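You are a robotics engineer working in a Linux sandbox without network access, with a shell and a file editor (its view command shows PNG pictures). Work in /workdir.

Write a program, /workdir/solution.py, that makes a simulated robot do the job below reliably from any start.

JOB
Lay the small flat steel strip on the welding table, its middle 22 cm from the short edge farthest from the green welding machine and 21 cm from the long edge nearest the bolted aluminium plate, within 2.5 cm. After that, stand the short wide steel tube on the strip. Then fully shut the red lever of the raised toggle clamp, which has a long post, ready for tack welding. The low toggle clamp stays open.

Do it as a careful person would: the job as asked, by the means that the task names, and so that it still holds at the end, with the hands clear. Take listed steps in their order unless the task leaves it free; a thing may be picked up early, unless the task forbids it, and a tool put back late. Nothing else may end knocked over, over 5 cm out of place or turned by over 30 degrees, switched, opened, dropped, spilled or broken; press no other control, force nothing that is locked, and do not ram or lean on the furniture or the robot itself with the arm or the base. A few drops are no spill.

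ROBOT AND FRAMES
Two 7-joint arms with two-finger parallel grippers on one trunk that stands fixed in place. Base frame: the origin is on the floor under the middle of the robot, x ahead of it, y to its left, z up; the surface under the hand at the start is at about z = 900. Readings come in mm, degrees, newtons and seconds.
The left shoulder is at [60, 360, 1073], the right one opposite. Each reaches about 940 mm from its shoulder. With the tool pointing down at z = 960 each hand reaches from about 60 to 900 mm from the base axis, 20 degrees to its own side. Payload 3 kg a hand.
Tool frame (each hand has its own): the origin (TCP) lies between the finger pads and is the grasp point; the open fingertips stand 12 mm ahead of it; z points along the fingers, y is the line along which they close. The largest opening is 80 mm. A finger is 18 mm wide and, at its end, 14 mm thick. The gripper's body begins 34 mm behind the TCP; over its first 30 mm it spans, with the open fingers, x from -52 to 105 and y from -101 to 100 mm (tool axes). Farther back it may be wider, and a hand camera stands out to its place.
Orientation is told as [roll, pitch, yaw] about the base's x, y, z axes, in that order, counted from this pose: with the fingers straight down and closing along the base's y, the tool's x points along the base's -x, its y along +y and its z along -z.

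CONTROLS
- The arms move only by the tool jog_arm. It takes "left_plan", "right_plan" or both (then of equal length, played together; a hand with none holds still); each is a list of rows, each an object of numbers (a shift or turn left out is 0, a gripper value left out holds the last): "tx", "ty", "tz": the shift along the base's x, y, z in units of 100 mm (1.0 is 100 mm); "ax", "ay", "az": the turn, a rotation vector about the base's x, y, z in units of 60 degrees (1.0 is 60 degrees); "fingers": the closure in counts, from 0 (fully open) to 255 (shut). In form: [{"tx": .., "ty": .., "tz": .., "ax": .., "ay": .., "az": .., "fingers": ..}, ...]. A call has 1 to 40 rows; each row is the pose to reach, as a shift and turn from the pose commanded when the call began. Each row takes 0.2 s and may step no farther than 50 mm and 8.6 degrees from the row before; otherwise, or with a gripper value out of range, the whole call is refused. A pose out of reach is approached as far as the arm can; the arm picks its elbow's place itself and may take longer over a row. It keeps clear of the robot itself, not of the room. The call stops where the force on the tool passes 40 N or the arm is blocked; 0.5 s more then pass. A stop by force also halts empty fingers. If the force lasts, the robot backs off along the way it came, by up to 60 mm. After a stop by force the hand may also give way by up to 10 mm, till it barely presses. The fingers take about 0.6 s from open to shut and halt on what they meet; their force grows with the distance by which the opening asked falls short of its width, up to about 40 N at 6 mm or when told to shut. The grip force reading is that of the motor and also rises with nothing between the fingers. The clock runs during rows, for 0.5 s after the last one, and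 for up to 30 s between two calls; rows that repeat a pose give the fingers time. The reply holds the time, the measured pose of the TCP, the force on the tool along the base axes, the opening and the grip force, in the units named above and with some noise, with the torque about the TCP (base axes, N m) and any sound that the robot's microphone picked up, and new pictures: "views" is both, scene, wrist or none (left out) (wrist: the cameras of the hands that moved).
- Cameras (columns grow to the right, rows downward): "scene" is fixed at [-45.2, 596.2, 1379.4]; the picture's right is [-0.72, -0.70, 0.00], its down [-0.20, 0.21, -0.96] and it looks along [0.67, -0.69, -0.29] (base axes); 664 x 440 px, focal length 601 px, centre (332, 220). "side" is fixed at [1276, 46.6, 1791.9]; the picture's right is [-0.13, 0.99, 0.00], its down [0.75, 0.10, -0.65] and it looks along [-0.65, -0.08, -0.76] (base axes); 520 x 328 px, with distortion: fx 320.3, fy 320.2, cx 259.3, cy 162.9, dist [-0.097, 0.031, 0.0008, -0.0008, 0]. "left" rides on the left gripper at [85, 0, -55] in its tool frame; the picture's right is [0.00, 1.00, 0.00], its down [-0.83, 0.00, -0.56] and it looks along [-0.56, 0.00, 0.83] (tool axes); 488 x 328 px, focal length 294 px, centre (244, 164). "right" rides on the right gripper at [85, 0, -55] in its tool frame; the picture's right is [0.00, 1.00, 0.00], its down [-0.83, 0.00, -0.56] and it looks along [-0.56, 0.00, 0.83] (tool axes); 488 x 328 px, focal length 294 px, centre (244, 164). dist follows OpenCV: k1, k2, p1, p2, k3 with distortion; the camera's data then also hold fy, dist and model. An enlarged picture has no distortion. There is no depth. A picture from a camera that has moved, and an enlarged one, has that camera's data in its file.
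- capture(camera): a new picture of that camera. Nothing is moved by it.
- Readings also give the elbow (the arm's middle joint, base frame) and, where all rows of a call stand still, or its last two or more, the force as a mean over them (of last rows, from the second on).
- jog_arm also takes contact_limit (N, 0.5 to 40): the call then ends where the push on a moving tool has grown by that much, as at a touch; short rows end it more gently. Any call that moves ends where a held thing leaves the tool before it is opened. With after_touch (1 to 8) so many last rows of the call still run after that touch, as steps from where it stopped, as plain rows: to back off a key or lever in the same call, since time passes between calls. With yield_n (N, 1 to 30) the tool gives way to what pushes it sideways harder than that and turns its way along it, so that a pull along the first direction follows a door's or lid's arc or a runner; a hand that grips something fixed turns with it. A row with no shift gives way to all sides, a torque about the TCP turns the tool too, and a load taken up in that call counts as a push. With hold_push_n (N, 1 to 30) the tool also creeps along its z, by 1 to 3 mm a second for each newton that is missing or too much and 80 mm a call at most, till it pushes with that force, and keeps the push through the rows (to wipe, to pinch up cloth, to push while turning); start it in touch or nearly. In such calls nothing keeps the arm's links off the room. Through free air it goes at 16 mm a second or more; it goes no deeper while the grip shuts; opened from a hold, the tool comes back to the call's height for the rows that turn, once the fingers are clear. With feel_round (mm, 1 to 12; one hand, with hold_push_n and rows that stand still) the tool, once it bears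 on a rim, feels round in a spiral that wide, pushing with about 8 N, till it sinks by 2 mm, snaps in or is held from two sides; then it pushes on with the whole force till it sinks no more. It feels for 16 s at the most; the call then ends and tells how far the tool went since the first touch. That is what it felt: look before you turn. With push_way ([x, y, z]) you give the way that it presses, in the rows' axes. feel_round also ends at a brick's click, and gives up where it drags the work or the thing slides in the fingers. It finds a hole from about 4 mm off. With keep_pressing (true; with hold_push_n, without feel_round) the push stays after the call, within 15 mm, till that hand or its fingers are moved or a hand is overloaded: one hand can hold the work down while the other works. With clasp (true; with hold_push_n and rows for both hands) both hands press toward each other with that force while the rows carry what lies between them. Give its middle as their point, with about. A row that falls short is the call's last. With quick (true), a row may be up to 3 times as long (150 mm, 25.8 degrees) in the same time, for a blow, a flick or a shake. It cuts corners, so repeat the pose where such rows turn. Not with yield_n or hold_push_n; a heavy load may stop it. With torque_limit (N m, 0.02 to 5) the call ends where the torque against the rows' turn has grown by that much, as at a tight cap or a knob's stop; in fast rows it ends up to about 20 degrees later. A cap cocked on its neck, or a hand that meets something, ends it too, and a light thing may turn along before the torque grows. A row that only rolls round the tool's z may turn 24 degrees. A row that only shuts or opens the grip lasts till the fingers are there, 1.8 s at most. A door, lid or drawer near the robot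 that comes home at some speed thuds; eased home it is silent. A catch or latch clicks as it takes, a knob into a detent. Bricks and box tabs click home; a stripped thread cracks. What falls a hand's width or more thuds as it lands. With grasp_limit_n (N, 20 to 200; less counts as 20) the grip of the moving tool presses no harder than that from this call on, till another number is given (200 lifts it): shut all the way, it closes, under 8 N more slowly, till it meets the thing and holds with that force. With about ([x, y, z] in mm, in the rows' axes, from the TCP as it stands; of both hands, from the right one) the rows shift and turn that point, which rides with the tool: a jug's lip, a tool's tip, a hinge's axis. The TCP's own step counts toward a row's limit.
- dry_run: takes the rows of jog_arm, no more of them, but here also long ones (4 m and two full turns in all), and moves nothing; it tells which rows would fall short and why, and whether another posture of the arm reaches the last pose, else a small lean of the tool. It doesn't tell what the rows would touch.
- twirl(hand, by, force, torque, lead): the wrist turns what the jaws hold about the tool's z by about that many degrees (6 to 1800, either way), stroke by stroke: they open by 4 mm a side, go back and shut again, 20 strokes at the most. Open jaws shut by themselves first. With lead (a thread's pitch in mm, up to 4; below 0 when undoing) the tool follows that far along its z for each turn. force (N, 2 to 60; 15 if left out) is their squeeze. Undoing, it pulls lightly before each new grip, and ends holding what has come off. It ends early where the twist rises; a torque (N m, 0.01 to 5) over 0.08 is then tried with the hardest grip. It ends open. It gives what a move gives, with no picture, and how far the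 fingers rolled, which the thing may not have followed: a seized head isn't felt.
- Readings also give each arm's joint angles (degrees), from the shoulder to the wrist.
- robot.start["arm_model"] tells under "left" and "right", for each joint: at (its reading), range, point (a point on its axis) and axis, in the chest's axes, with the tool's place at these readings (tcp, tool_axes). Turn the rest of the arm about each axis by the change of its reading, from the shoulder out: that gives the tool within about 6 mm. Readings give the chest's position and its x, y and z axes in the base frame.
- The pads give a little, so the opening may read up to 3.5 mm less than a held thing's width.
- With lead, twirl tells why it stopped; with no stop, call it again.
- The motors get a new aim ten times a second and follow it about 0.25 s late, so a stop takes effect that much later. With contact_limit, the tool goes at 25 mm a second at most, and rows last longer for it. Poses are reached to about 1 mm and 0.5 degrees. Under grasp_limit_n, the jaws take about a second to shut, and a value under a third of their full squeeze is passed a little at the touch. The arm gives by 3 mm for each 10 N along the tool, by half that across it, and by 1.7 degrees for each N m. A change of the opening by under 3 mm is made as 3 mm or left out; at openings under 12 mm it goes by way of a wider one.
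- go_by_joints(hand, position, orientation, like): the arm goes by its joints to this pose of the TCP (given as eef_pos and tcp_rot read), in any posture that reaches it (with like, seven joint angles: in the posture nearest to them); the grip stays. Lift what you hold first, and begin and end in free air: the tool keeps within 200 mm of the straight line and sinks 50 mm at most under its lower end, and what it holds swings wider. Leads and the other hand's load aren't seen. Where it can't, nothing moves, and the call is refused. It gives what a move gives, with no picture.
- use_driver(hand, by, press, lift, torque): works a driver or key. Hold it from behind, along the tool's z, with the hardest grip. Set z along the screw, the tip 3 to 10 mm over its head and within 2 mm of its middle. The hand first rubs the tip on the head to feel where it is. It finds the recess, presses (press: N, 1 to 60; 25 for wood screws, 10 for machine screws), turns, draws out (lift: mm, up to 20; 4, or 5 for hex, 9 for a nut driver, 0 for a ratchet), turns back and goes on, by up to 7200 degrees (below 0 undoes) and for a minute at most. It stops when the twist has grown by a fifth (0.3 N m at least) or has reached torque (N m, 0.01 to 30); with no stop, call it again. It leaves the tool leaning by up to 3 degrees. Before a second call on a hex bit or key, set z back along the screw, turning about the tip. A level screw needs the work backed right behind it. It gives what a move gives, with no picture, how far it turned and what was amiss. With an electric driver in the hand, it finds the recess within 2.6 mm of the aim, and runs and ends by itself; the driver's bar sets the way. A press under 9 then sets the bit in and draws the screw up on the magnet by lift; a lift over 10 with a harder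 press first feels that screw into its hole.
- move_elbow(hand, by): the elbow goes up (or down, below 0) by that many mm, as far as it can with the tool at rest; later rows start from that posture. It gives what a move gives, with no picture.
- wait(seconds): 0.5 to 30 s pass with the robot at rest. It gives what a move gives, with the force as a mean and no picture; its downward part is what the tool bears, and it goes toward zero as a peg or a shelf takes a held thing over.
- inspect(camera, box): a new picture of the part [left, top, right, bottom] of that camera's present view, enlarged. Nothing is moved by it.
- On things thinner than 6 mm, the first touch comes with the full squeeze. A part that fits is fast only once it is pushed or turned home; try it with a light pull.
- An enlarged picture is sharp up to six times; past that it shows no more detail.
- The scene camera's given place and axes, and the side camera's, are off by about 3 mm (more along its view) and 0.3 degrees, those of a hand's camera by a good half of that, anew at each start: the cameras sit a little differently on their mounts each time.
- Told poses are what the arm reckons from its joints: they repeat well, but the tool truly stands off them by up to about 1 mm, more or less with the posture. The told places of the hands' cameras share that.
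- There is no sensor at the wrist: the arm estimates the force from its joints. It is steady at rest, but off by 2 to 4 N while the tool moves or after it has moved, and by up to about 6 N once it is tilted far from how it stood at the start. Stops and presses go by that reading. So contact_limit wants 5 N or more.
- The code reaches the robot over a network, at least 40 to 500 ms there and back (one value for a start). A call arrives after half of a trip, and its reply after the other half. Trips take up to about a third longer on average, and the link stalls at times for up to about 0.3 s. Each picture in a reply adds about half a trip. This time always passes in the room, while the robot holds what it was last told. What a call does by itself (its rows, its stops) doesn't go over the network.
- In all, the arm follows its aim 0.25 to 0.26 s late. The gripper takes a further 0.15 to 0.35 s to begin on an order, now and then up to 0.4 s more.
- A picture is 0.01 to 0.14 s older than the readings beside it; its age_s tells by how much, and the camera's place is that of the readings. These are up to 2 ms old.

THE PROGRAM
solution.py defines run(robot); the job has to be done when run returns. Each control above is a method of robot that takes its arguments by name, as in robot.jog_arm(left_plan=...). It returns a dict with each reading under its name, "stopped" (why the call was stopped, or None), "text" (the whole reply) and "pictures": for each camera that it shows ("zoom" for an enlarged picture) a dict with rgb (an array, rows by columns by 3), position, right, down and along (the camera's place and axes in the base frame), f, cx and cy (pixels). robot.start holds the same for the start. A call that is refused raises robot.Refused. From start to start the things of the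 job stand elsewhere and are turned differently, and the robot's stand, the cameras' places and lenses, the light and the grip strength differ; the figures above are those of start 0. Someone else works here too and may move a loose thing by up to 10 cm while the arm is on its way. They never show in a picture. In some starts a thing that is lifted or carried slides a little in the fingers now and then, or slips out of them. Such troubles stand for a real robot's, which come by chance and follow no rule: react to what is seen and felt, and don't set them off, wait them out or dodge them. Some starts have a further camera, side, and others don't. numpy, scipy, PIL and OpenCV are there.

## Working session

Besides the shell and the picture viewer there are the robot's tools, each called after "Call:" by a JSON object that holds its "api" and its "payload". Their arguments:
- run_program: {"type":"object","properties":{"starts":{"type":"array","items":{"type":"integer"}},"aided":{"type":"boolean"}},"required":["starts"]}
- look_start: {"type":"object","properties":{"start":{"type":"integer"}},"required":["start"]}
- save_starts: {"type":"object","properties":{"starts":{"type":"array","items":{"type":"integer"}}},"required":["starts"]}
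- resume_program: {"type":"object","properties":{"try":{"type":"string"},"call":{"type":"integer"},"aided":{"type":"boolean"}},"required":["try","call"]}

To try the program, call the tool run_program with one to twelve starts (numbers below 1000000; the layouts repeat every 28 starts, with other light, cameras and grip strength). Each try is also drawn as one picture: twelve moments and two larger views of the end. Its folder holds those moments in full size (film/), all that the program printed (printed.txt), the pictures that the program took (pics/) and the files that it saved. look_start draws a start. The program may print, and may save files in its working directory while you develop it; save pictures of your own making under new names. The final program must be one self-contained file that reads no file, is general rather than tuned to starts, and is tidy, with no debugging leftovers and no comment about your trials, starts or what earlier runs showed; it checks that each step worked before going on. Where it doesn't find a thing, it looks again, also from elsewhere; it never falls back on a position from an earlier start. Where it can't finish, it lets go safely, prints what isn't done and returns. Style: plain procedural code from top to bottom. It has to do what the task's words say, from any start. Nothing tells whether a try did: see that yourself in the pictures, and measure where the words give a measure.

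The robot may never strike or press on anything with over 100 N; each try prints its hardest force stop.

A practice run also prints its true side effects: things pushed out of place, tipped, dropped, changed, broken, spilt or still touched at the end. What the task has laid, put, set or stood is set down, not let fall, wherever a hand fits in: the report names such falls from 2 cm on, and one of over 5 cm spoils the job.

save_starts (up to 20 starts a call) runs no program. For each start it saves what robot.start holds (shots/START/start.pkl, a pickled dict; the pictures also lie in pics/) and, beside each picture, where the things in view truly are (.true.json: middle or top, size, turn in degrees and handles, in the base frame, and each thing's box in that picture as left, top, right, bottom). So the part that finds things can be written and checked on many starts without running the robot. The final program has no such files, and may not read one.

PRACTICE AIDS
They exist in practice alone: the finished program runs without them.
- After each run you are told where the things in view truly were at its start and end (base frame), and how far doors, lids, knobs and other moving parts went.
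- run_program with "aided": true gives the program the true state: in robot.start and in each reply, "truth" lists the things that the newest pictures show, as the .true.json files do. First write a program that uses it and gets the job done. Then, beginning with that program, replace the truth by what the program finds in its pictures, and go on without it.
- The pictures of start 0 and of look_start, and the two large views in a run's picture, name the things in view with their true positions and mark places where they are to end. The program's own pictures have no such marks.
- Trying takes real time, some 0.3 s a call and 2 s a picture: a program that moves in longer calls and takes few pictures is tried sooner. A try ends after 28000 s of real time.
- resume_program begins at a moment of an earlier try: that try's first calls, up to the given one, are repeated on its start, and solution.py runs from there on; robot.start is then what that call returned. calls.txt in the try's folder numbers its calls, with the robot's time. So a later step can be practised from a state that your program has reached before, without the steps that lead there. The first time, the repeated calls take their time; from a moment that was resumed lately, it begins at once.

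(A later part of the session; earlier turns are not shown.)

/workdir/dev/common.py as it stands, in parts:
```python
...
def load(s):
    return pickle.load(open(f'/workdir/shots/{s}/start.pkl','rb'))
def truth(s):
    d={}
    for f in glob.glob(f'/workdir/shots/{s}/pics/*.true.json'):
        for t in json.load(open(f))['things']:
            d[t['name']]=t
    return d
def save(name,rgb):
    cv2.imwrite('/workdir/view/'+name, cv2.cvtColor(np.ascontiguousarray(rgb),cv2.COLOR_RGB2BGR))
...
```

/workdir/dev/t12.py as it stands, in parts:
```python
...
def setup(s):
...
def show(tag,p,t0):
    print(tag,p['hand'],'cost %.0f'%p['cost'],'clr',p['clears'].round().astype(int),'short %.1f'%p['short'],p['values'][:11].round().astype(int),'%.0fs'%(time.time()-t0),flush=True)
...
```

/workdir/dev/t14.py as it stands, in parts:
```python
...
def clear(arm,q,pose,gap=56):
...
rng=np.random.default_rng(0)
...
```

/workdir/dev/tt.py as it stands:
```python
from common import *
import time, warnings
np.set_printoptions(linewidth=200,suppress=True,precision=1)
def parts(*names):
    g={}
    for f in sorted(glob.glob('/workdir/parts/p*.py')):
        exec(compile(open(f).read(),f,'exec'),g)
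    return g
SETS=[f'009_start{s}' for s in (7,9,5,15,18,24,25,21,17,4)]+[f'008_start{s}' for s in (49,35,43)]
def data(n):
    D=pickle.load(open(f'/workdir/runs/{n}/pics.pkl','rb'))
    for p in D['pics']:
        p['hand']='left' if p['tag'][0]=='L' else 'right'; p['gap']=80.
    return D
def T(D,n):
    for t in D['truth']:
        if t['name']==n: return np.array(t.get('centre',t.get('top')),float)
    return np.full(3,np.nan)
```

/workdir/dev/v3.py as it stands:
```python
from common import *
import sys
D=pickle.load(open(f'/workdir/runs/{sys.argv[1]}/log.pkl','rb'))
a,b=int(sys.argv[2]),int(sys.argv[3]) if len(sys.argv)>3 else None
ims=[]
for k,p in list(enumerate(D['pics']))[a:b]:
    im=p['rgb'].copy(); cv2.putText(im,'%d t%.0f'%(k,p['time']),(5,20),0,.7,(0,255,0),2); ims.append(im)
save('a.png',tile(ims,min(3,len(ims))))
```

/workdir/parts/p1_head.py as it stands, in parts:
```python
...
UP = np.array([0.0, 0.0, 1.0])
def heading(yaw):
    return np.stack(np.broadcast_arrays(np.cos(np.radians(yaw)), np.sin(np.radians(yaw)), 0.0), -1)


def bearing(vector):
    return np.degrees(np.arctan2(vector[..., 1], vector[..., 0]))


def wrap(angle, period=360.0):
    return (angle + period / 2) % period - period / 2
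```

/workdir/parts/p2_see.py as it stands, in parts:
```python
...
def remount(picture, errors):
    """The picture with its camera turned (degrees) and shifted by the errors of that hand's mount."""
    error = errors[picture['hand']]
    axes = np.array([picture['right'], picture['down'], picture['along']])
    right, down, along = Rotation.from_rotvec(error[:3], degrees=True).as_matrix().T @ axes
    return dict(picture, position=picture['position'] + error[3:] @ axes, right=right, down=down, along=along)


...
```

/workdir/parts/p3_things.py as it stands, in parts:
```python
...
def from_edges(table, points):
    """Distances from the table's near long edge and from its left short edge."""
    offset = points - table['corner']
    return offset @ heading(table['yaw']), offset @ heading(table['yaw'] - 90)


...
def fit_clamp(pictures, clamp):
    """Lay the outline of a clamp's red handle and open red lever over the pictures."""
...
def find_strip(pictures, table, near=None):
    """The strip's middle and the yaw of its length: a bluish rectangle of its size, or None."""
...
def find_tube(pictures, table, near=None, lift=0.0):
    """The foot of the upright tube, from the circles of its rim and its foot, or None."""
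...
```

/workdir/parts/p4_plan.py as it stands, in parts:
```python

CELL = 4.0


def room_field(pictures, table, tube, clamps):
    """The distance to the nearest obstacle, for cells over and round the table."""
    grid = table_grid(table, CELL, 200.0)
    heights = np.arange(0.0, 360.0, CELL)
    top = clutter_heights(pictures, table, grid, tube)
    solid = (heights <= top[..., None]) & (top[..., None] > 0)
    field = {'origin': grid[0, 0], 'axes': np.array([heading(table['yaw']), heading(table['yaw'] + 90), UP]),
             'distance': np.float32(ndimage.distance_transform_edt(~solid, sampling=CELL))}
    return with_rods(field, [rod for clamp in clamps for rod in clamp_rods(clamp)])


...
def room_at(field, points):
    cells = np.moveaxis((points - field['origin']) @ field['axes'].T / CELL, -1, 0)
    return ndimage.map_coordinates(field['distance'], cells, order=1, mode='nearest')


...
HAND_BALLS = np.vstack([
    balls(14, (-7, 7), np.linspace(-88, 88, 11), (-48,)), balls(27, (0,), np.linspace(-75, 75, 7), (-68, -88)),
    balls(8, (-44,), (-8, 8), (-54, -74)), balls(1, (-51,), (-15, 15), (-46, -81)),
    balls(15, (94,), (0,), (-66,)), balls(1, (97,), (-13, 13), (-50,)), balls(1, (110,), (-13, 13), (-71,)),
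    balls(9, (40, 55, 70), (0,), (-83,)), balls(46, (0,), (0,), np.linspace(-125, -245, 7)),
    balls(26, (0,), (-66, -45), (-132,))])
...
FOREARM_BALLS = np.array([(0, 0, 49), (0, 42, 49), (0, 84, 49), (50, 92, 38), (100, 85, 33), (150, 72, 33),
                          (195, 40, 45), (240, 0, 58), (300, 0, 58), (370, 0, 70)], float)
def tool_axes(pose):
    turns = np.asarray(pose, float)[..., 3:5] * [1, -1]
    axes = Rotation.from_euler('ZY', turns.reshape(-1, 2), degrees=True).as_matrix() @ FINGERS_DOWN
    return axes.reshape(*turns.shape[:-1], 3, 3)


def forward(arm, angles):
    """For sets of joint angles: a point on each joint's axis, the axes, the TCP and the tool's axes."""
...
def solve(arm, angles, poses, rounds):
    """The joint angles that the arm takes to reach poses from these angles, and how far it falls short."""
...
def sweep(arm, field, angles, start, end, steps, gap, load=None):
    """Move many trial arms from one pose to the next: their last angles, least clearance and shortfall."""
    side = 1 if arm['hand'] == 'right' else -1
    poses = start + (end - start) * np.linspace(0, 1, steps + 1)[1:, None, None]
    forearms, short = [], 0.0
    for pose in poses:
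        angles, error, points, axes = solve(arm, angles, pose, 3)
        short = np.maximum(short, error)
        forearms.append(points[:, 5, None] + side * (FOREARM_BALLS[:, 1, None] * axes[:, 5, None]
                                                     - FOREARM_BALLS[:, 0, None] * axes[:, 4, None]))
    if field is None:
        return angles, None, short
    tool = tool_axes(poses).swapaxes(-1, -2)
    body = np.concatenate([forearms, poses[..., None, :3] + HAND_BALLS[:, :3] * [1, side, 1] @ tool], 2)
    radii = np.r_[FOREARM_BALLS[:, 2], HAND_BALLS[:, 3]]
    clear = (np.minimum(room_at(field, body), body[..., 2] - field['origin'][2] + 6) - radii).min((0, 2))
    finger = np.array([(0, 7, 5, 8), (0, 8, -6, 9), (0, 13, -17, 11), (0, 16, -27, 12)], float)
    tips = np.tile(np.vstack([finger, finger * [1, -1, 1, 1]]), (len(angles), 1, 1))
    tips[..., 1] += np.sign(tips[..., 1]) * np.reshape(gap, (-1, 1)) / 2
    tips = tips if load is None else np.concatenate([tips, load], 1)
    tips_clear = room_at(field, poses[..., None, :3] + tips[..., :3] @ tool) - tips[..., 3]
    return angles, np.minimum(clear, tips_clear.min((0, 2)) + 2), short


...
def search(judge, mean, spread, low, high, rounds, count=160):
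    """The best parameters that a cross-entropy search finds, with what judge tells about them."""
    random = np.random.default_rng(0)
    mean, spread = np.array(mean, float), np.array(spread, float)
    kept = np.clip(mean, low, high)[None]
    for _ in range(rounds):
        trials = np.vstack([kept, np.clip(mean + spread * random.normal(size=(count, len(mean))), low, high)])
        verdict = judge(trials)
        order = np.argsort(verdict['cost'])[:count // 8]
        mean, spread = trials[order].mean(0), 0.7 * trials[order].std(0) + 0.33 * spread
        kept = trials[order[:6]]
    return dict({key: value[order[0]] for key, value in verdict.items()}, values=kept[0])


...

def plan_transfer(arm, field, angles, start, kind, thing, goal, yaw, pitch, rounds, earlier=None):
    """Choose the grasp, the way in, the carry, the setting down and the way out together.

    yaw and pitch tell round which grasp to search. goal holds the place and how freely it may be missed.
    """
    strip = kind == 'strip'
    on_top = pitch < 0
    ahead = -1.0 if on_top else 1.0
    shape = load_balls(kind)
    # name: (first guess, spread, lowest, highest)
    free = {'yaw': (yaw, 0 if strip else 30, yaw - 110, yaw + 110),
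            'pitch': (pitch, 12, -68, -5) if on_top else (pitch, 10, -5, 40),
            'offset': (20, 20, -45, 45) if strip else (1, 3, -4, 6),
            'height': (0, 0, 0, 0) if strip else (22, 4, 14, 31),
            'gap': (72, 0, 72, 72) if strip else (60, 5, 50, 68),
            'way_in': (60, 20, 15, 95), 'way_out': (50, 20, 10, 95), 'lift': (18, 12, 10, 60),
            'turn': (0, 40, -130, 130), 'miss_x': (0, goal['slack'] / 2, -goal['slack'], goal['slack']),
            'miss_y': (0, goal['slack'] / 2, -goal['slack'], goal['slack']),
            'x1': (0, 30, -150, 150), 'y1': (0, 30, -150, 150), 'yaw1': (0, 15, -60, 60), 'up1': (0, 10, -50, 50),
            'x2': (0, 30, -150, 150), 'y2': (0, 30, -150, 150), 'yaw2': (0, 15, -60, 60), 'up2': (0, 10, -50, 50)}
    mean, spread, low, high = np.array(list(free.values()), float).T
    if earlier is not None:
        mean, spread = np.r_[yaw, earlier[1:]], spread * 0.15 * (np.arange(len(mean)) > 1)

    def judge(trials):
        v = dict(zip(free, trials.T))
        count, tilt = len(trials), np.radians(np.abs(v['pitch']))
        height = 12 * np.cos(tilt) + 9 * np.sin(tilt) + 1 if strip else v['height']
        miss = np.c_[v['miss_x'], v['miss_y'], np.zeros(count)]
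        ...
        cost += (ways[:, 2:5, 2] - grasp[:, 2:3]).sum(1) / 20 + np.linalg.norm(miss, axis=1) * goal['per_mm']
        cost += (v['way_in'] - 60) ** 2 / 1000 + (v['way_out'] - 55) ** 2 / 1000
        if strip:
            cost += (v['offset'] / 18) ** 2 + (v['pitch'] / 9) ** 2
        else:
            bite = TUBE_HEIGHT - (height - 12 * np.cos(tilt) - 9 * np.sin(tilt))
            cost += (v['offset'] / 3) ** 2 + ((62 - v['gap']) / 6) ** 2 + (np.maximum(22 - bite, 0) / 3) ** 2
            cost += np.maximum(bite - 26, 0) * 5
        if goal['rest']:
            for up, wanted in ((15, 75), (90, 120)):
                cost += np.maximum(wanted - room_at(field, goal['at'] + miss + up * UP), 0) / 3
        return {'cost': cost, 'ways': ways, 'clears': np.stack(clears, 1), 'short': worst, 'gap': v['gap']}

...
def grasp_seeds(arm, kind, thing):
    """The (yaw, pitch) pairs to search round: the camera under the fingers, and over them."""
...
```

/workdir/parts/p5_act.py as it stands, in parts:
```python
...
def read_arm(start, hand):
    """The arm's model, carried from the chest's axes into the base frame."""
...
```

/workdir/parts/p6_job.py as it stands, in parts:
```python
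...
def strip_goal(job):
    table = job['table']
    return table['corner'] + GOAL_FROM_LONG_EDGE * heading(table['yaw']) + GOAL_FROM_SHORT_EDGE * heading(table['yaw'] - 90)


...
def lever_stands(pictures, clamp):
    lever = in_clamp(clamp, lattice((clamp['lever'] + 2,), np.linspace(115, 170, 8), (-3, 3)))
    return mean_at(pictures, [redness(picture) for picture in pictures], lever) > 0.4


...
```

```bash
cd /workdir/dev; cat > t15.py <<'E'
from t14 import *
def best(hand,at,off=4,h=27,N=1500):
  arm=job['arms'][hand]; sg=1 if hand=='right' else -1
  f0=bearing(at-arm['point'][0])
  face=f0+rng.uniform(-70,70,N); tilt=rng.uniform(5,70,N); top=rng.random(N)<.6
  pose=np.c_[at-off*heading(face)+h*UP,face+180*top,np.where(top,-tilt,np.minimum(tilt,40))]
  q0=np.where(top[:,None],[3,58,26,69,-30,30,-150],[3,50,10,60,0,70,20])
  q=np.clip(q0+rng.normal(size=(N,7))*[20,20,30,10,50,20,60],arm['range'][:,0]+3,arm['range'][:,1]-3)
  q,e,pts,_=solve(arm,q,pose,25)
  ok=e<0.5
  if not ok.any(): return -99,0,0
  c=clear(arm,q[ok],pose[ok]).min(1); k=c.argmax()
  return c[k],wrap(pose[ok][k,3]),pose[ok][k,4]
for hand in ('right','left'):
  print(hand)
  for y in range(150,-1,-25):
    print('y%4d'%y,' | '.join('%3.0f %4.0f %3.0f'%best(hand,np.array([x,y,901.])) if room_at(F,np.array([[x,y,915.]]))[0]>22 else ' '*12 for x in range(750,921,25)),flush=True)
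for off in (6,9,12):
  print(off,best('right',np.array([907,13,901.]),off,29,40000),best('left',np.array([907,13,901.]),off,29,40000))
E
time python t15.py
```

```text
[{'pivot': array([563.4,  90.7, 974.8]), 'yaw': np.float64(117.11837495490116), 'lever': np.float64(20.51658282132329), 'misfit': np.float32(0.44970012)}, {'pivot': array([665.6,  91.2, 927.7]), 'yaw': np.float64(118.77016638277911), 'lever': np.float64(11.862263981268342), 'misfit': np.float32(0.54482365)}]
right
y 150  -7   76  25 |  -6 -124 -24 | -11   46  31 | -15 -144 -44 | -99    0   0 | -99    0   0 | -99    0   0
y 125  -5   65  14 |  -6 -137 -18 |  -7   76  40 |  -6 -154 -44 | -17 -160 -49 | -99    0   0 | -99    0   0
y 100  -2   46   8 |  -4 -124 -16 |  -5   60  26 |  -3 -156 -43 |  -9 -165 -46 | -34 -152 -62 | -99    0   0
y  75  -2 -153  -6 |  -3 -120 -10 |   3   67  21 |   7   69  29 |  -2    5  40 | -19 -178 -50 | -99    0   0
y  50              |              |   0 -126 -12 |   7   66  27 |   6   73  40 |  -9 -110 -63 | -31 -166 -61
y  25              |              |              |              |   7   74  35 |  -1 -138 -44 | -11 -138 -52
y   0   5 -144 -64 |              |              |              |              |              |  -1 -155 -44
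left
y 150  20   93 -32 |  34   94 -41 |  41   97 -35 |  49  126 -28 |  47   95 -29 |  52  102 -26 |  42  136 -34
y 125  11  -86  29 |  27   92 -47 |  35   95 -32 |  42  119 -33 |  43  106 -34 |  41  103 -28 |  30  108 -44
y 100   4  -91  40 |  19   91 -46 |  26   95 -38 |  31  101 -33 |  33  108 -42 |  23  -71  32 |  18  -64  35
y  75 -10   90 -55 |   4   92 -59 |  19   95 -47 |  26   99 -48 |  28   97 -47 |  35  101 -41 |  14  129 -58
y  50              |              |  12   88 -34 |  28   94 -46 |  16   98 -33 |   9  -68  40 |  18  111 -54
y  25              |              |              |              |  10   99 -62 |  17  112 -52 |  14  115 -58
y   0   3 -144 -67 |              |              |              |              |              |   4  115 -66
6 (np.float64(-5.167304992675781), np.float64(-143.23723571967372), np.float64(-52.089874638733974)) (np.float64(9.834480285644531), np.float64(114.3595442839216), np.float64(-63.28355934325926))
9 (np.float64(-3.9677629470825195), np.float64(-142.3944399183714), np.float64(-50.7407277130721)) (np.float64(9.156880617205616), np.float64(113.67818753848735), np.float64(-64.15271211327338))
12 (np.float64(-1.9238395690917969), np.float64(-142.7837268841726), np.float64(-47.22118671715126)) (np.float64(12.490644753919469), np.float64(113.96620542575994), np.float64(-61.18090983065918))
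real	0m52.474s
user	0m51.991s
sys	0m0.636s
```

```bash
cd /workdir/dev; cat > t16.py <<'E'
exec(open('t15.py').read().split("for hand in ('right','left'):")[0])
for hand in ('left','right'):
  print(hand)
  for y in range(0,-151,-30):
    print('y%4d'%y,' | '.join('%3.0f %4.0f %3.0f'%best(hand,np.array([x,y,901.])) if room_at(F,np.array([[x,y,915.]]))[0]>22 else ' '*12 for x in range(645,921,40)),flush=True)
E
time python t16.py
```

```text
[{'pivot': array([563.4,  90.7, 974.8]), 'yaw': np.float64(117.11837495490116), 'lever': np.float64(20.51658282132329), 'misfit': np.float32(0.44970012)}, {'pivot': array([665.6,  91.2, 927.7]), 'yaw': np.float64(118.77016638277911), 'lever': np.float64(11.862263981268342), 'misfit': np.float32(0.54482365)}]
left
y   0   5 -143 -58 |  14 -147 -52 |  11 -143 -56 |              |              |              |             
y -30  20 -146 -37 |  21 -149 -52 |   9 -159 -61 |   3 -140 -63 |   2  -97  40 |              |             
y -60  27 -158 -34 |  26 -146 -48 |  13 -146 -57 |  14 -142 -58 |   3 -146 -68 |  -8 -155 -69 |             
y -90  44 -154 -32 |  31 -162 -44 |  27 -164 -47 |  21 -147 -49 |   5 -148 -62 |  -9 -168 -67 | -99    0   0
y-120  52 -155 -26 |  42 -159 -35 |  35 -149 -34 |  29 -149 -43 |   7 -161 -64 |  -4  175 -66 | -99    0   0
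y-150  58 -155 -19 |  50 -154 -28 |  52 -153 -26 |  27 -162 -47 |  10 -166 -57 | -16  158 -55 | -99    0   0
right
y   0  19 -118 -45 |  20 -133 -52 |  11 -142 -61 |              |              |              |             
y -30  20 -121 -36 |  22 -114 -51 |  10 -162 -62 |  10 -102 -62 |   4  -94 -67 |              |             
y -60  30   74  29 |  26 -160 -48 |  15 -121 -56 |  19 -118 -53 |  18  -90 -54 |  15 -138 -10 |             
y -90  44   80  21 |  34   84  25 |  26 -162 -48 |  31 -122 -44 |  37  -90 -39 |  25 -156  -8 |  31 -150 -26
y-120  58   78  14 |  48   48  19 |  37 -144 -39 |  42 -130 -35 |  48  -94 -30 |  34 -110 -42 |  35 -157 -27
y-150  66   51   7 |  59   64   8 |  52   34  15 |  53 -127 -25 |  58   80   7 |  47   69  19 |  45 -144 -31
real	0m16.539s
user	0m16.254s
sys	0m0.456s
```

```bash
cd /workdir/dev; cat > t17.py <<'E'
from tt import *
globals().update(parts())
st=load(0); p=st['pictures']['side']; im=cv2.resize(p['rgb'],None,fx=3,fy=3,interpolation=cv2.INTER_CUBIC)
print({k:v for k,v in p.items() if k!='rgb'})
for hand in ('left','right'):
    arm=read_arm(st,hand); side=1 if hand=='right' else -1
    q=np.array([st[hand+'_joint angles']],float); points,axes,tcp,tool=forward(arm,q)
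    fore=(points[:,5,None]+side*(FOREARM_BALLS[:,1,None]*axes[:,5,None]-FOREARM_BALLS[:,0,None]*axes[:,4,None]))[0]
    mid=(points[:,5]+tcp-215*tool[:,:,2])/2
    B=np.vstack([fore,mid]); R=np.r_[FOREARM_BALLS[:,2],47]
    for b,r in zip(B,R):
        d=b-p['position']; z=d@p['along']; x,y=d@p['right']/z,d@p['down']/z; r2=x*x+y*y; k=1-.097*r2+.031*r2*r2
        cv2.circle(im,(int(3*(p['cx']+320*x*k)),int(3*(p['cy']+320*y*k))),int(3*320*r/z),(0,255,0),1)
save('a.png',im[:600,250:1400])
E
python t17.py
```

```text
{'position': array([1276. ,   46.6, 1791.9]), 'right': array([-0.1,  1. ,  0. ]), 'down': array([ 0.8,  0.1, -0.7]), 'along': array([-0.6, -0.1, -0.8]), 'f': 320.3, 'cx': 259.3, 'cy': 162.9, 'fy': 320.2, 'dist': array([-0.1,  0. ,  0. , -0. ,  0. ]), 'model': 'radial', 'age_s': 0.102}
```

View /workdir/view/a.png

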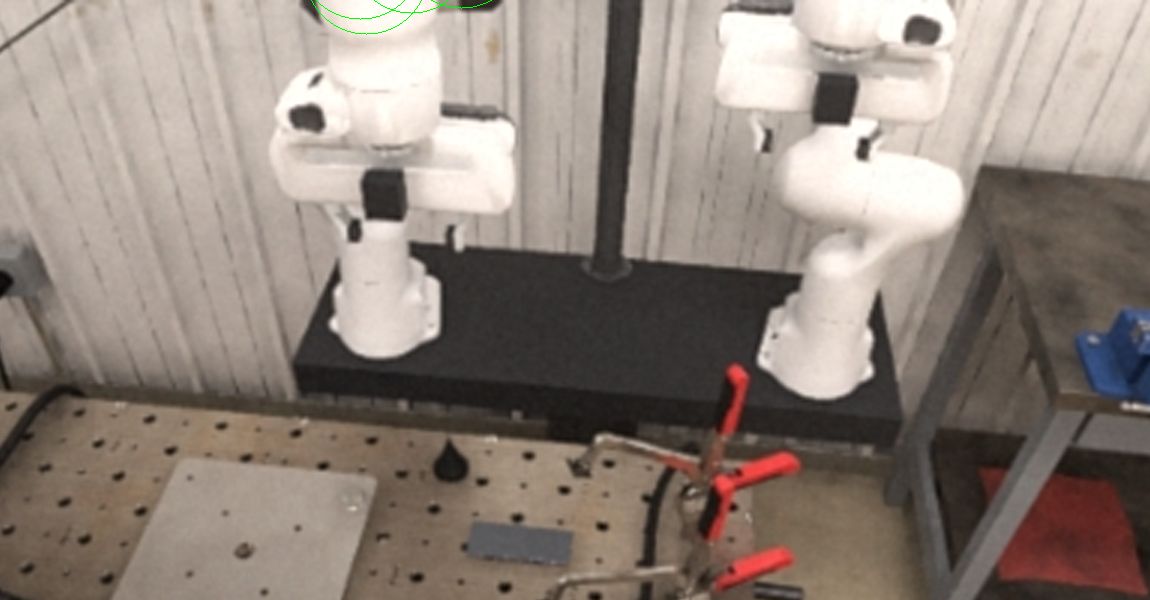

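```bash
cd /workdir; cp -r parts /workdir/dev/parts_v1; python - <<'E'
import re
p='parts/p4_plan.py'; s=open(p).read()
s=s.replace('''    tool = tool_axes(poses).swapaxes(-1, -2)
    body = np.concatenate([forearms, poses[..., None, :3] + HAND_BALLS[:, :3] * [1, side, 1] @ tool], 2)
    radii = np.r_[FOREARM_BALLS[:, 2], HAND_BALLS[:, 3]]
''','''    tool, tcp, forearms = tool_axes(poses).swapaxes(-1, -2), poses[..., None, :3], np.array(forearms)
    wrist_link = (forearms[..., :1, :] + tcp - 215 * tool[..., 2:, :]) / 2
    body = np.concatenate([forearms, wrist_link, tcp + HAND_BALLS[:, :3] * [1, side, 1] @ tool], 2)
    radii = np.r_[FOREARM_BALLS[:, 2], 47, HAND_BALLS[:, 3]]
''')
s=s.replace("room_at(field, poses[..., None, :3] + tips[..., :3] @ tool)","room_at(field, tcp + tips[..., :3] @ tool)")
s=s.replace("    random = np.random.default_rng(0)\n","").replace("random.normal","RANDOM.normal").replace("CELL = 4.0\n","CELL = 4.0\nRANDOM = np.random.default_rng(0)\n")
s=s.replace("""            'x1': (0, 30, -150, 150), 'y1': (0, 30, -150, 150), 'yaw1': (0, 15, -60, 60), 'up1': (0, 10, -50, 50),
            'x2': (0, 30, -150, 150), 'y2': (0, 30, -150, 150), 'yaw2': (0, 15, -60, 60), 'up2': (0, 10, -50, 50)}
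""","""            }
    for k in '12':
        free.update({'x' + k: (0, 30, -200, 200), 'y' + k: (0, 30, -200, 200), 'yaw' + k: (0, 15, -60, 60),
                     'up' + k: (goal['over'], 10 + goal['over'] / 5, -50, 50 + 1.5 * goal['over'])})
""")
open(p,'w').write(s)
E
cd dev; cat > t18.py <<'E'
from t12 import *
D=pickle.load(open('/workdir/runs/015_start7/log.pkl','rb')); job=D['job']
P=[remount(p,job['errors']) for p in D['pics'][:13]]
tube={'at':np.array([907,13,900.9]),'yaw':0}
F=room_field(P,job['table'],tube,job['clamps'])
A=setup(7)[1]; G=np.array([645,-50,900.9])
def go(tag,hand,thing,goal,seeds,rounds=14):
    a=A[hand]
    for y,p in seeds:
        t0=time.time(); r=plan_transfer(a,F,a['q'],a['pose'],'tube',thing,goal,y,p,rounds); show(tag+' %.0f'%y,r,t0); print('    ',r['ways'][[3,4,6]].round().tolist())
if __name__=='__main__':
  a=A['left']; f=bearing(tube['at']-a['point'][0])
  near={'at':tube['at']-70*heading(f),'slack':80,'per_mm':.02,'rest':True,'over':0}
  go('near','left',tube,near,grasp_seeds(a,'tube',tube)+[(f+145,-60)])
  for at in ([850,100],[870,90]):
    t={'at':np.r_[at,900.9],'yaw':0}
    go('high','left',t,{'at':G+150*heading(-55),'slack':150,'per_mm':.02,'rest':True,'over':150},grasp_seeds(a,'tube',t))
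E
python t18.py
```

```text
near -42 left cost 286 clr [-15 -15   2  38  21  11  23] short 0.2 [-47  40   6  30  63  48  69  25 -45 -35  79] 6s
     [[851.0, 134.0, 985.0, -77.0, 40.0], [812.0, 96.0, 964.0, -88.0, 40.0], [808.0, 124.0, 931.0, -92.0, 40.0]]
near -202 left cost 523 clr [-15 -14 -44   2  24  25  19] short 0.0 [-215  -43    5   28   60   86   43   19   -9  -12   80] 6s
     [[814.0, 91.0, 939.0, -211.0, -43.0], [873.0, 187.0, 939.0, -216.0, -43.0], [826.0, 123.0, 929.0, -224.0, -43.0]]
near 73 left cost 45 clr [ 9 23 33 27 21 11 23] short 0.0 [119 -63   6  31  61  71  66  40 -27 -15  73] 6s
     [[890.0, 51.0, 964.0, 106.0, -63.0], [859.0, 98.0, 948.0, 113.0, -63.0], [827.0, 119.0, 932.0, 91.0, -63.0]]
near 123 left cost 44 clr [10 17 33 32 21 11 23] short 0.0 [117 -64   6  31  60  51  66  22 -22  16  68] 5s
     [[893.0, 67.0, 954.0, 111.0, -64.0], [871.0, 116.0, 953.0, 106.0, -64.0], [857.0, 113.0, 932.0, 95.0, -64.0]]
high -38 left cost 25 clr [28 33 30 38 30 30 40] short 0.0 [-83  28   1  26  65  59  47  12  85 -13 -19] 6s
     [[837.0, -10.0, 1048.0, -51.0, 28.0], [771.0, -136.0, 1107.0, -21.0, 28.0], [717.0, -192.0, 927.0, 2.0, 28.0]]
high -198 left cost 55 clr [19 23 19 48 29 20 33] short 0.0 [-229  -52    5   28   62   33   77   37   33  -72  -20] 6s
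     [[805.0, 73.0, 1237.0, -232.0, -52.0], [707.0, -179.0, 1165.0, -169.0, -52.0], [654.0, -192.0, 928.0, -197.0, -52.0]]
high 77 left cost 39 clr [22 30 48 22 31 27 30] short 0.0 [  95  -25   -1   22   60   65   76   25  -25 -135  -35] 6s
     [[791.0, 6.0, 1107.0, 95.0, -25.0], [618.0, -153.0, 1090.0, 73.0, -25.0], [596.0, -209.0, 923.0, 70.0, -25.0]]
high -38 left cost 26 clr [23 27 29 25 28 23 30] short 0.0 [-77  31   1  26  61  53  61  12  70 -21 -17] 6s
     [[850.0, 51.0, 1053.0, -40.0, 31.0], [764.0, -161.0, 1049.0, -12.0, 31.0], [709.0, -190.0, 927.0, -6.0, 31.0]]
high -198 left cost 74 clr [12 16 17 33 24 18 27] short 0.0 [-229  -55    5   28   58   15   46   46   22  -75  -39] 6s
     [[789.0, 80.0, 1228.0, -236.0, -55.0], [705.0, -191.0, 1176.0, -190.0, -55.0], [652.0, -210.0, 929.0, -207.0, -55.0]]
high 77 left cost 50 clr [18 26 44 34 25 22 28] short 0.2 [ 105  -30   -2   25   65   41   94   25  -25 -127  -48] 5s
     [[777.0, 20.0, 1138.0, 82.0, -30.0], [658.0, -128.0, 1102.0, 85.0, -30.0], [603.0, -223.0, 926.0, 80.0, -30.0]]
```

```bash
cd /workdir; python - <<'E'
p='parts/p4_plan.py'; s=open(p).read()
s=s.replace("""-goal['slack'], goal['slack']),
            }
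""","""-goal['slack'], goal['slack'])}
""")
s=s.replace("""        if goal['rest']:
            for up, wanted in ((15, 75), (90, 120)):
                cost += np.maximum(wanted - room_at(field, goal['at'] + miss + up * UP), 0) / 3
""","""        if goal['shun']:
            cost += crowding(field, goal['at'] + miss, goal['shun'])
""")
s=s.replace('''def plan_transfer(''','''def crowding(field, places, shun):
    """How ill places suit for setting a thing down and grasping it anew."""
    cost = sum(np.maximum(wanted - room_at(field, places + up * UP), 0) / 3 for up, wanted in ((15, 75), (90, 120)))
    cost += sum(np.maximum(130 - np.linalg.norm(places - point, axis=1), 0) for point in shun)
    return cost + 3 * np.maximum(70 - np.minimum(*from_edges(field['table'], places)), 0)


def plan_transfer(''')
s=s.replace("""    field = {'origin': grid[0, 0], 'axes': np.array([heading(table['yaw']), heading(table['yaw'] + 90), UP]),
""","""    field = {'table': table, 'origin': grid[0, 0],
             'axes': np.array([heading(table['yaw']), heading(table['yaw'] + 90), UP]),
""")
open(p,'w').write(s)
E
cd dev; cat > t19.py <<'E'
from tt import *
import sys
warnings.simplefilter('ignore')
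globals().update(parts())
for d in sorted(glob.glob('/workdir/runs/01[345]_*')):
    D=pickle.load(open(d+'/log.pkl','rb')); job=D['job']; P=D['pics']; G=strip_goal(job); o=[]
    for tag,pp in (('post',P[-3:-2]),('end',P[-2:])):
        s=find_strip(pp,job['table'],G); t=find_tube(pp,job['table'],G,6.)
        f=lambda r:'%s %.2f'%((r['at']-G)[:2].round(),r['score']) if r else 'None'
        o.append(f'{tag}: strip {f(s)} tube {f(t)}')
    c=job['clamps'][1]; n=fit_clamp(P[-2:],c)
    print(d[-11:],' | '.join(o),'low %.1f -> %.1f  %.2f'%(c['lever'],n['lever'],n['misfit']),(n['pivot']-c['pivot']).round(),lever_stands(P[-2:],c),flush=True)
E
python t19.py; python v3.py 015_start8 -3
```

```text
/013_start1 post: strip [125.  84.] 0.53 tube [ 2. -2.] 0.93 | end: strip [-1.  1.] 0.54 tube [ 3. -0.] 0.54 low 11.3 -> 12.8  0.87 [ 0. -1.  0.] True
/013_start2 post: strip [135.  87.] 0.63 tube [2. 1.] 0.93 | end: strip [0. 2.] 0.55 tube [4. 1.] 0.60 low 12.1 -> 12.2  0.68 [ 0.  0. -0.] True
/013_start3 post: strip [132.  88.] 0.55 tube [2. 1.] 0.93 | end: strip [-0.  2.] 0.56 tube [4. 0.] 0.55 low 11.4 -> 10.2  0.76 [-1.  2.  1.] True
/013_start4 post: strip [131.  84.] 0.54 tube [ 1. -2.] 0.94 | end: strip [-1.  0.] 0.56 tube [ 1. -2.] 0.54 low 12.4 -> 12.6  0.62 [-0. -0.  0.] True
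/013_start5 post: strip [127.  88.] 0.58 tube [ 2. -1.] 0.89 | end: strip [-0.  1.] 0.57 tube [ 3. -1.] 0.53 low 12.9 -> 11.6  0.89 [-1.  1.  2.] True
/013_start6 post: strip [1. 1.] 0.71 tube [3. 2.] 0.91 | end: strip [0. 0.] 0.60 tube [3. 0.] 0.55 low 13.5 -> 13.4  0.70 [ 0.  0. -0.] True
014_start10 post: strip [122.  90.] 0.56 tube [1. 2.] 0.92 | end: strip [ 0. -1.] 0.54 tube None low 10.8 -> 10.1  0.73 [0. 0. 1.] True
014_start14 post: strip [132.  85.] 0.54 tube [ 2. -2.] 0.91 | end: strip [-0.  1.] 0.59 tube [3. 0.] 0.59 low 11.7 -> 12.6  0.69 [ 1. -1. -0.] True
014_start17 post: strip [ 1. -0.] 0.56 tube [3. 3.] 0.91 | end: strip [1. 2.] 0.51 tube [5. 4.] 0.67 low 12.8 -> 12.9  0.72 [-0. -0.  1.] True
014_start18 post: strip [0. 0.] 0.53 tube [ 1. -1.] 0.87 | end: strip [-1.  0.] 0.57 tube None low 12.0 -> 12.1  0.76 [1. 0. 0.] True
014_start21 post: strip [-0.  2.] 0.60 tube [-1.  2.] 0.86 | end: strip [37. 30.] 0.52 tube [1. 1.] 0.54 low 12.7 -> 13.6  0.66 [ 0. -0.  0.] True
014_start24 post: strip [135.  89.] 0.59 tube [2. 2.] 0.85 | end: strip [-0.  1.] 0.51 tube [1. 2.] 0.52 low 9.9 -> 11.9  0.62 [ 1. -1.  1.] True
015_start11 post: strip [2. 1.] 0.70 tube [3. 6.] 0.95 | end: strip [0. 1.] 0.50 tube [3. 4.] 0.61 low 11.4 -> 11.3  0.64 [-0.  0.  1.] True
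015_start12 post: strip [132.  88.] 0.67 tube [ 1. -0.] 0.87 | end: strip [-1.  1.] 0.48 tube [1. 1.] 0.54 low 11.3 -> 11.7  0.58 [ 0. -0.  1.] True
015_start15 post: strip [ 1. -0.] 0.57 tube [ 2. -1.] 0.87 | end: strip [0. 0.] 0.56 tube None low 10.7 -> 11.4  0.79 [ 1. -0.  3.] True
015_start16 post: strip [ 0. -0.] 0.61 tube [1. 2.] 0.91 | end: strip None tube [1. 3.] 0.58 low 11.0 -> 13.2  0.72 [ 1. -2.  0.] True
015_start19 post: strip [133.  88.] 0.63 tube [3. 3.] 0.95 | end: strip [-0. -0.] 0.50 tube [3. 2.] 0.57 low 13.0 -> 13.0  0.69 [ 0. -0.  0.] True
/015_start7 post: strip [127.  88.] 0.61 tube [-1. -2.] 0.91 | end: strip [-1.  1.] 0.53 tube None low 11.9 -> 24.0  1.21 [-3.  4.  2.] True
/015_start8 post: strip [ 0. -0.] 0.60 tube [ 1. -0.] 0.92 | end: strip [0. 1.] 0.58 tube [ 3. -1.] 0.53 low 13.2 -> 12.8  0.71 [0. 1. 1.] True
/015_start9 post: strip [ 2. -0.] 0.67 tube [3. 0.] 0.95 | end: strip [1. 1.] 0.54 tube [4. 0.] 0.56 low 12.3 -> 12.3  0.69 [-0.  0.  0.] True
```

View /workdir/view/a.png

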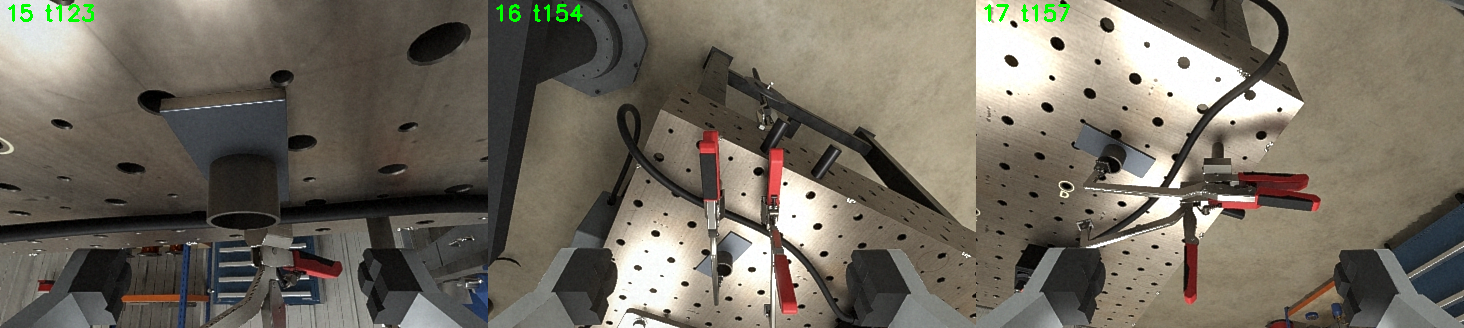

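```bash
cd /workdir/dev; cat > t20.py <<'E'
from common import *
import re,sys
for d in sorted(glob.glob('/workdir/runs/'+sys.argv[1])):
    s=int(d.split('start')[1]); t=truth(s%28); L=open(d+'/log.txt').read(); o=[]
    for k,n in (('strip','steel coupon'),('tube','tube offcut')):
        m=re.findall(r'spot %s n=\d+ \[\s*(\S+)\s+(\S+)'%k,L)[:2]
        o.append([(np.array(x,float)-t[n]['centre'][:2]).round().astype(int).tolist() for x in m])
    if np.abs(np.array(o[0]+o[1])).max()>4: print(d[-12:],o)
E
python t20.py '01[1-5]_*'; cat ../runs/015_start8/printed.txt; ls ../runs/015_start8/film
```

```text
cpu 34 [160]
00_0s.png
01_12s.png
02_18s.png
03_33s.png
04_59s.png
05_71s.png
06_76s.png
07_104s.png
08_116s.png
09_132s.png
10_145s.png
11_160s.pngTraceback (most recent call last):
  File "/workdir/dev/t20.py", line 4, in <module>
    s=int(d.split('start')[1]); t=truth(s%28); L=open(d+'/log.txt').read(); o=[]
                                                 ~~~~^^^^^^^^^^^^^^
FileNotFoundError: [Errno 2] No such file or directory: '/workdir/runs/011_start0/log.txt'
```

```bash
cd /workdir/dev; python t20.py '01[3-5]_*'; echo done; grep -c . ../runs/01[345]*/calls.txt | tr '\n' ' '
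```

```text
done
../runs/013_start1/calls.txt:99 ../runs/013_start2/calls.txt:77 ../runs/013_start3/calls.txt:77 ../runs/013_start4/calls.txt:77 ../runs/013_start5/calls.txt:79 ../runs/013_start6/calls.txt:77 ../runs/014_start10/calls.txt:79 ../runs/014_start14/calls.txt:77 ../runs/014_start17/calls.txt:114 ../runs/014_start18/calls.txt:97 ../runs/014_start21/calls.txt:79 ../runs/014_start24/calls.txt:95 ../runs/015_start11/calls.txt:75 ../runs/015_start12/calls.txt:75 ../runs/015_start15/calls.txt:75 ../runs/015_start16/calls.txt:77 ../runs/015_start19/calls.txt:75 ../runs/015_start7/calls.txt:97 ../runs/015_start8/calls.txt:79 ../runs/015_start9/calls.txt:95 
```

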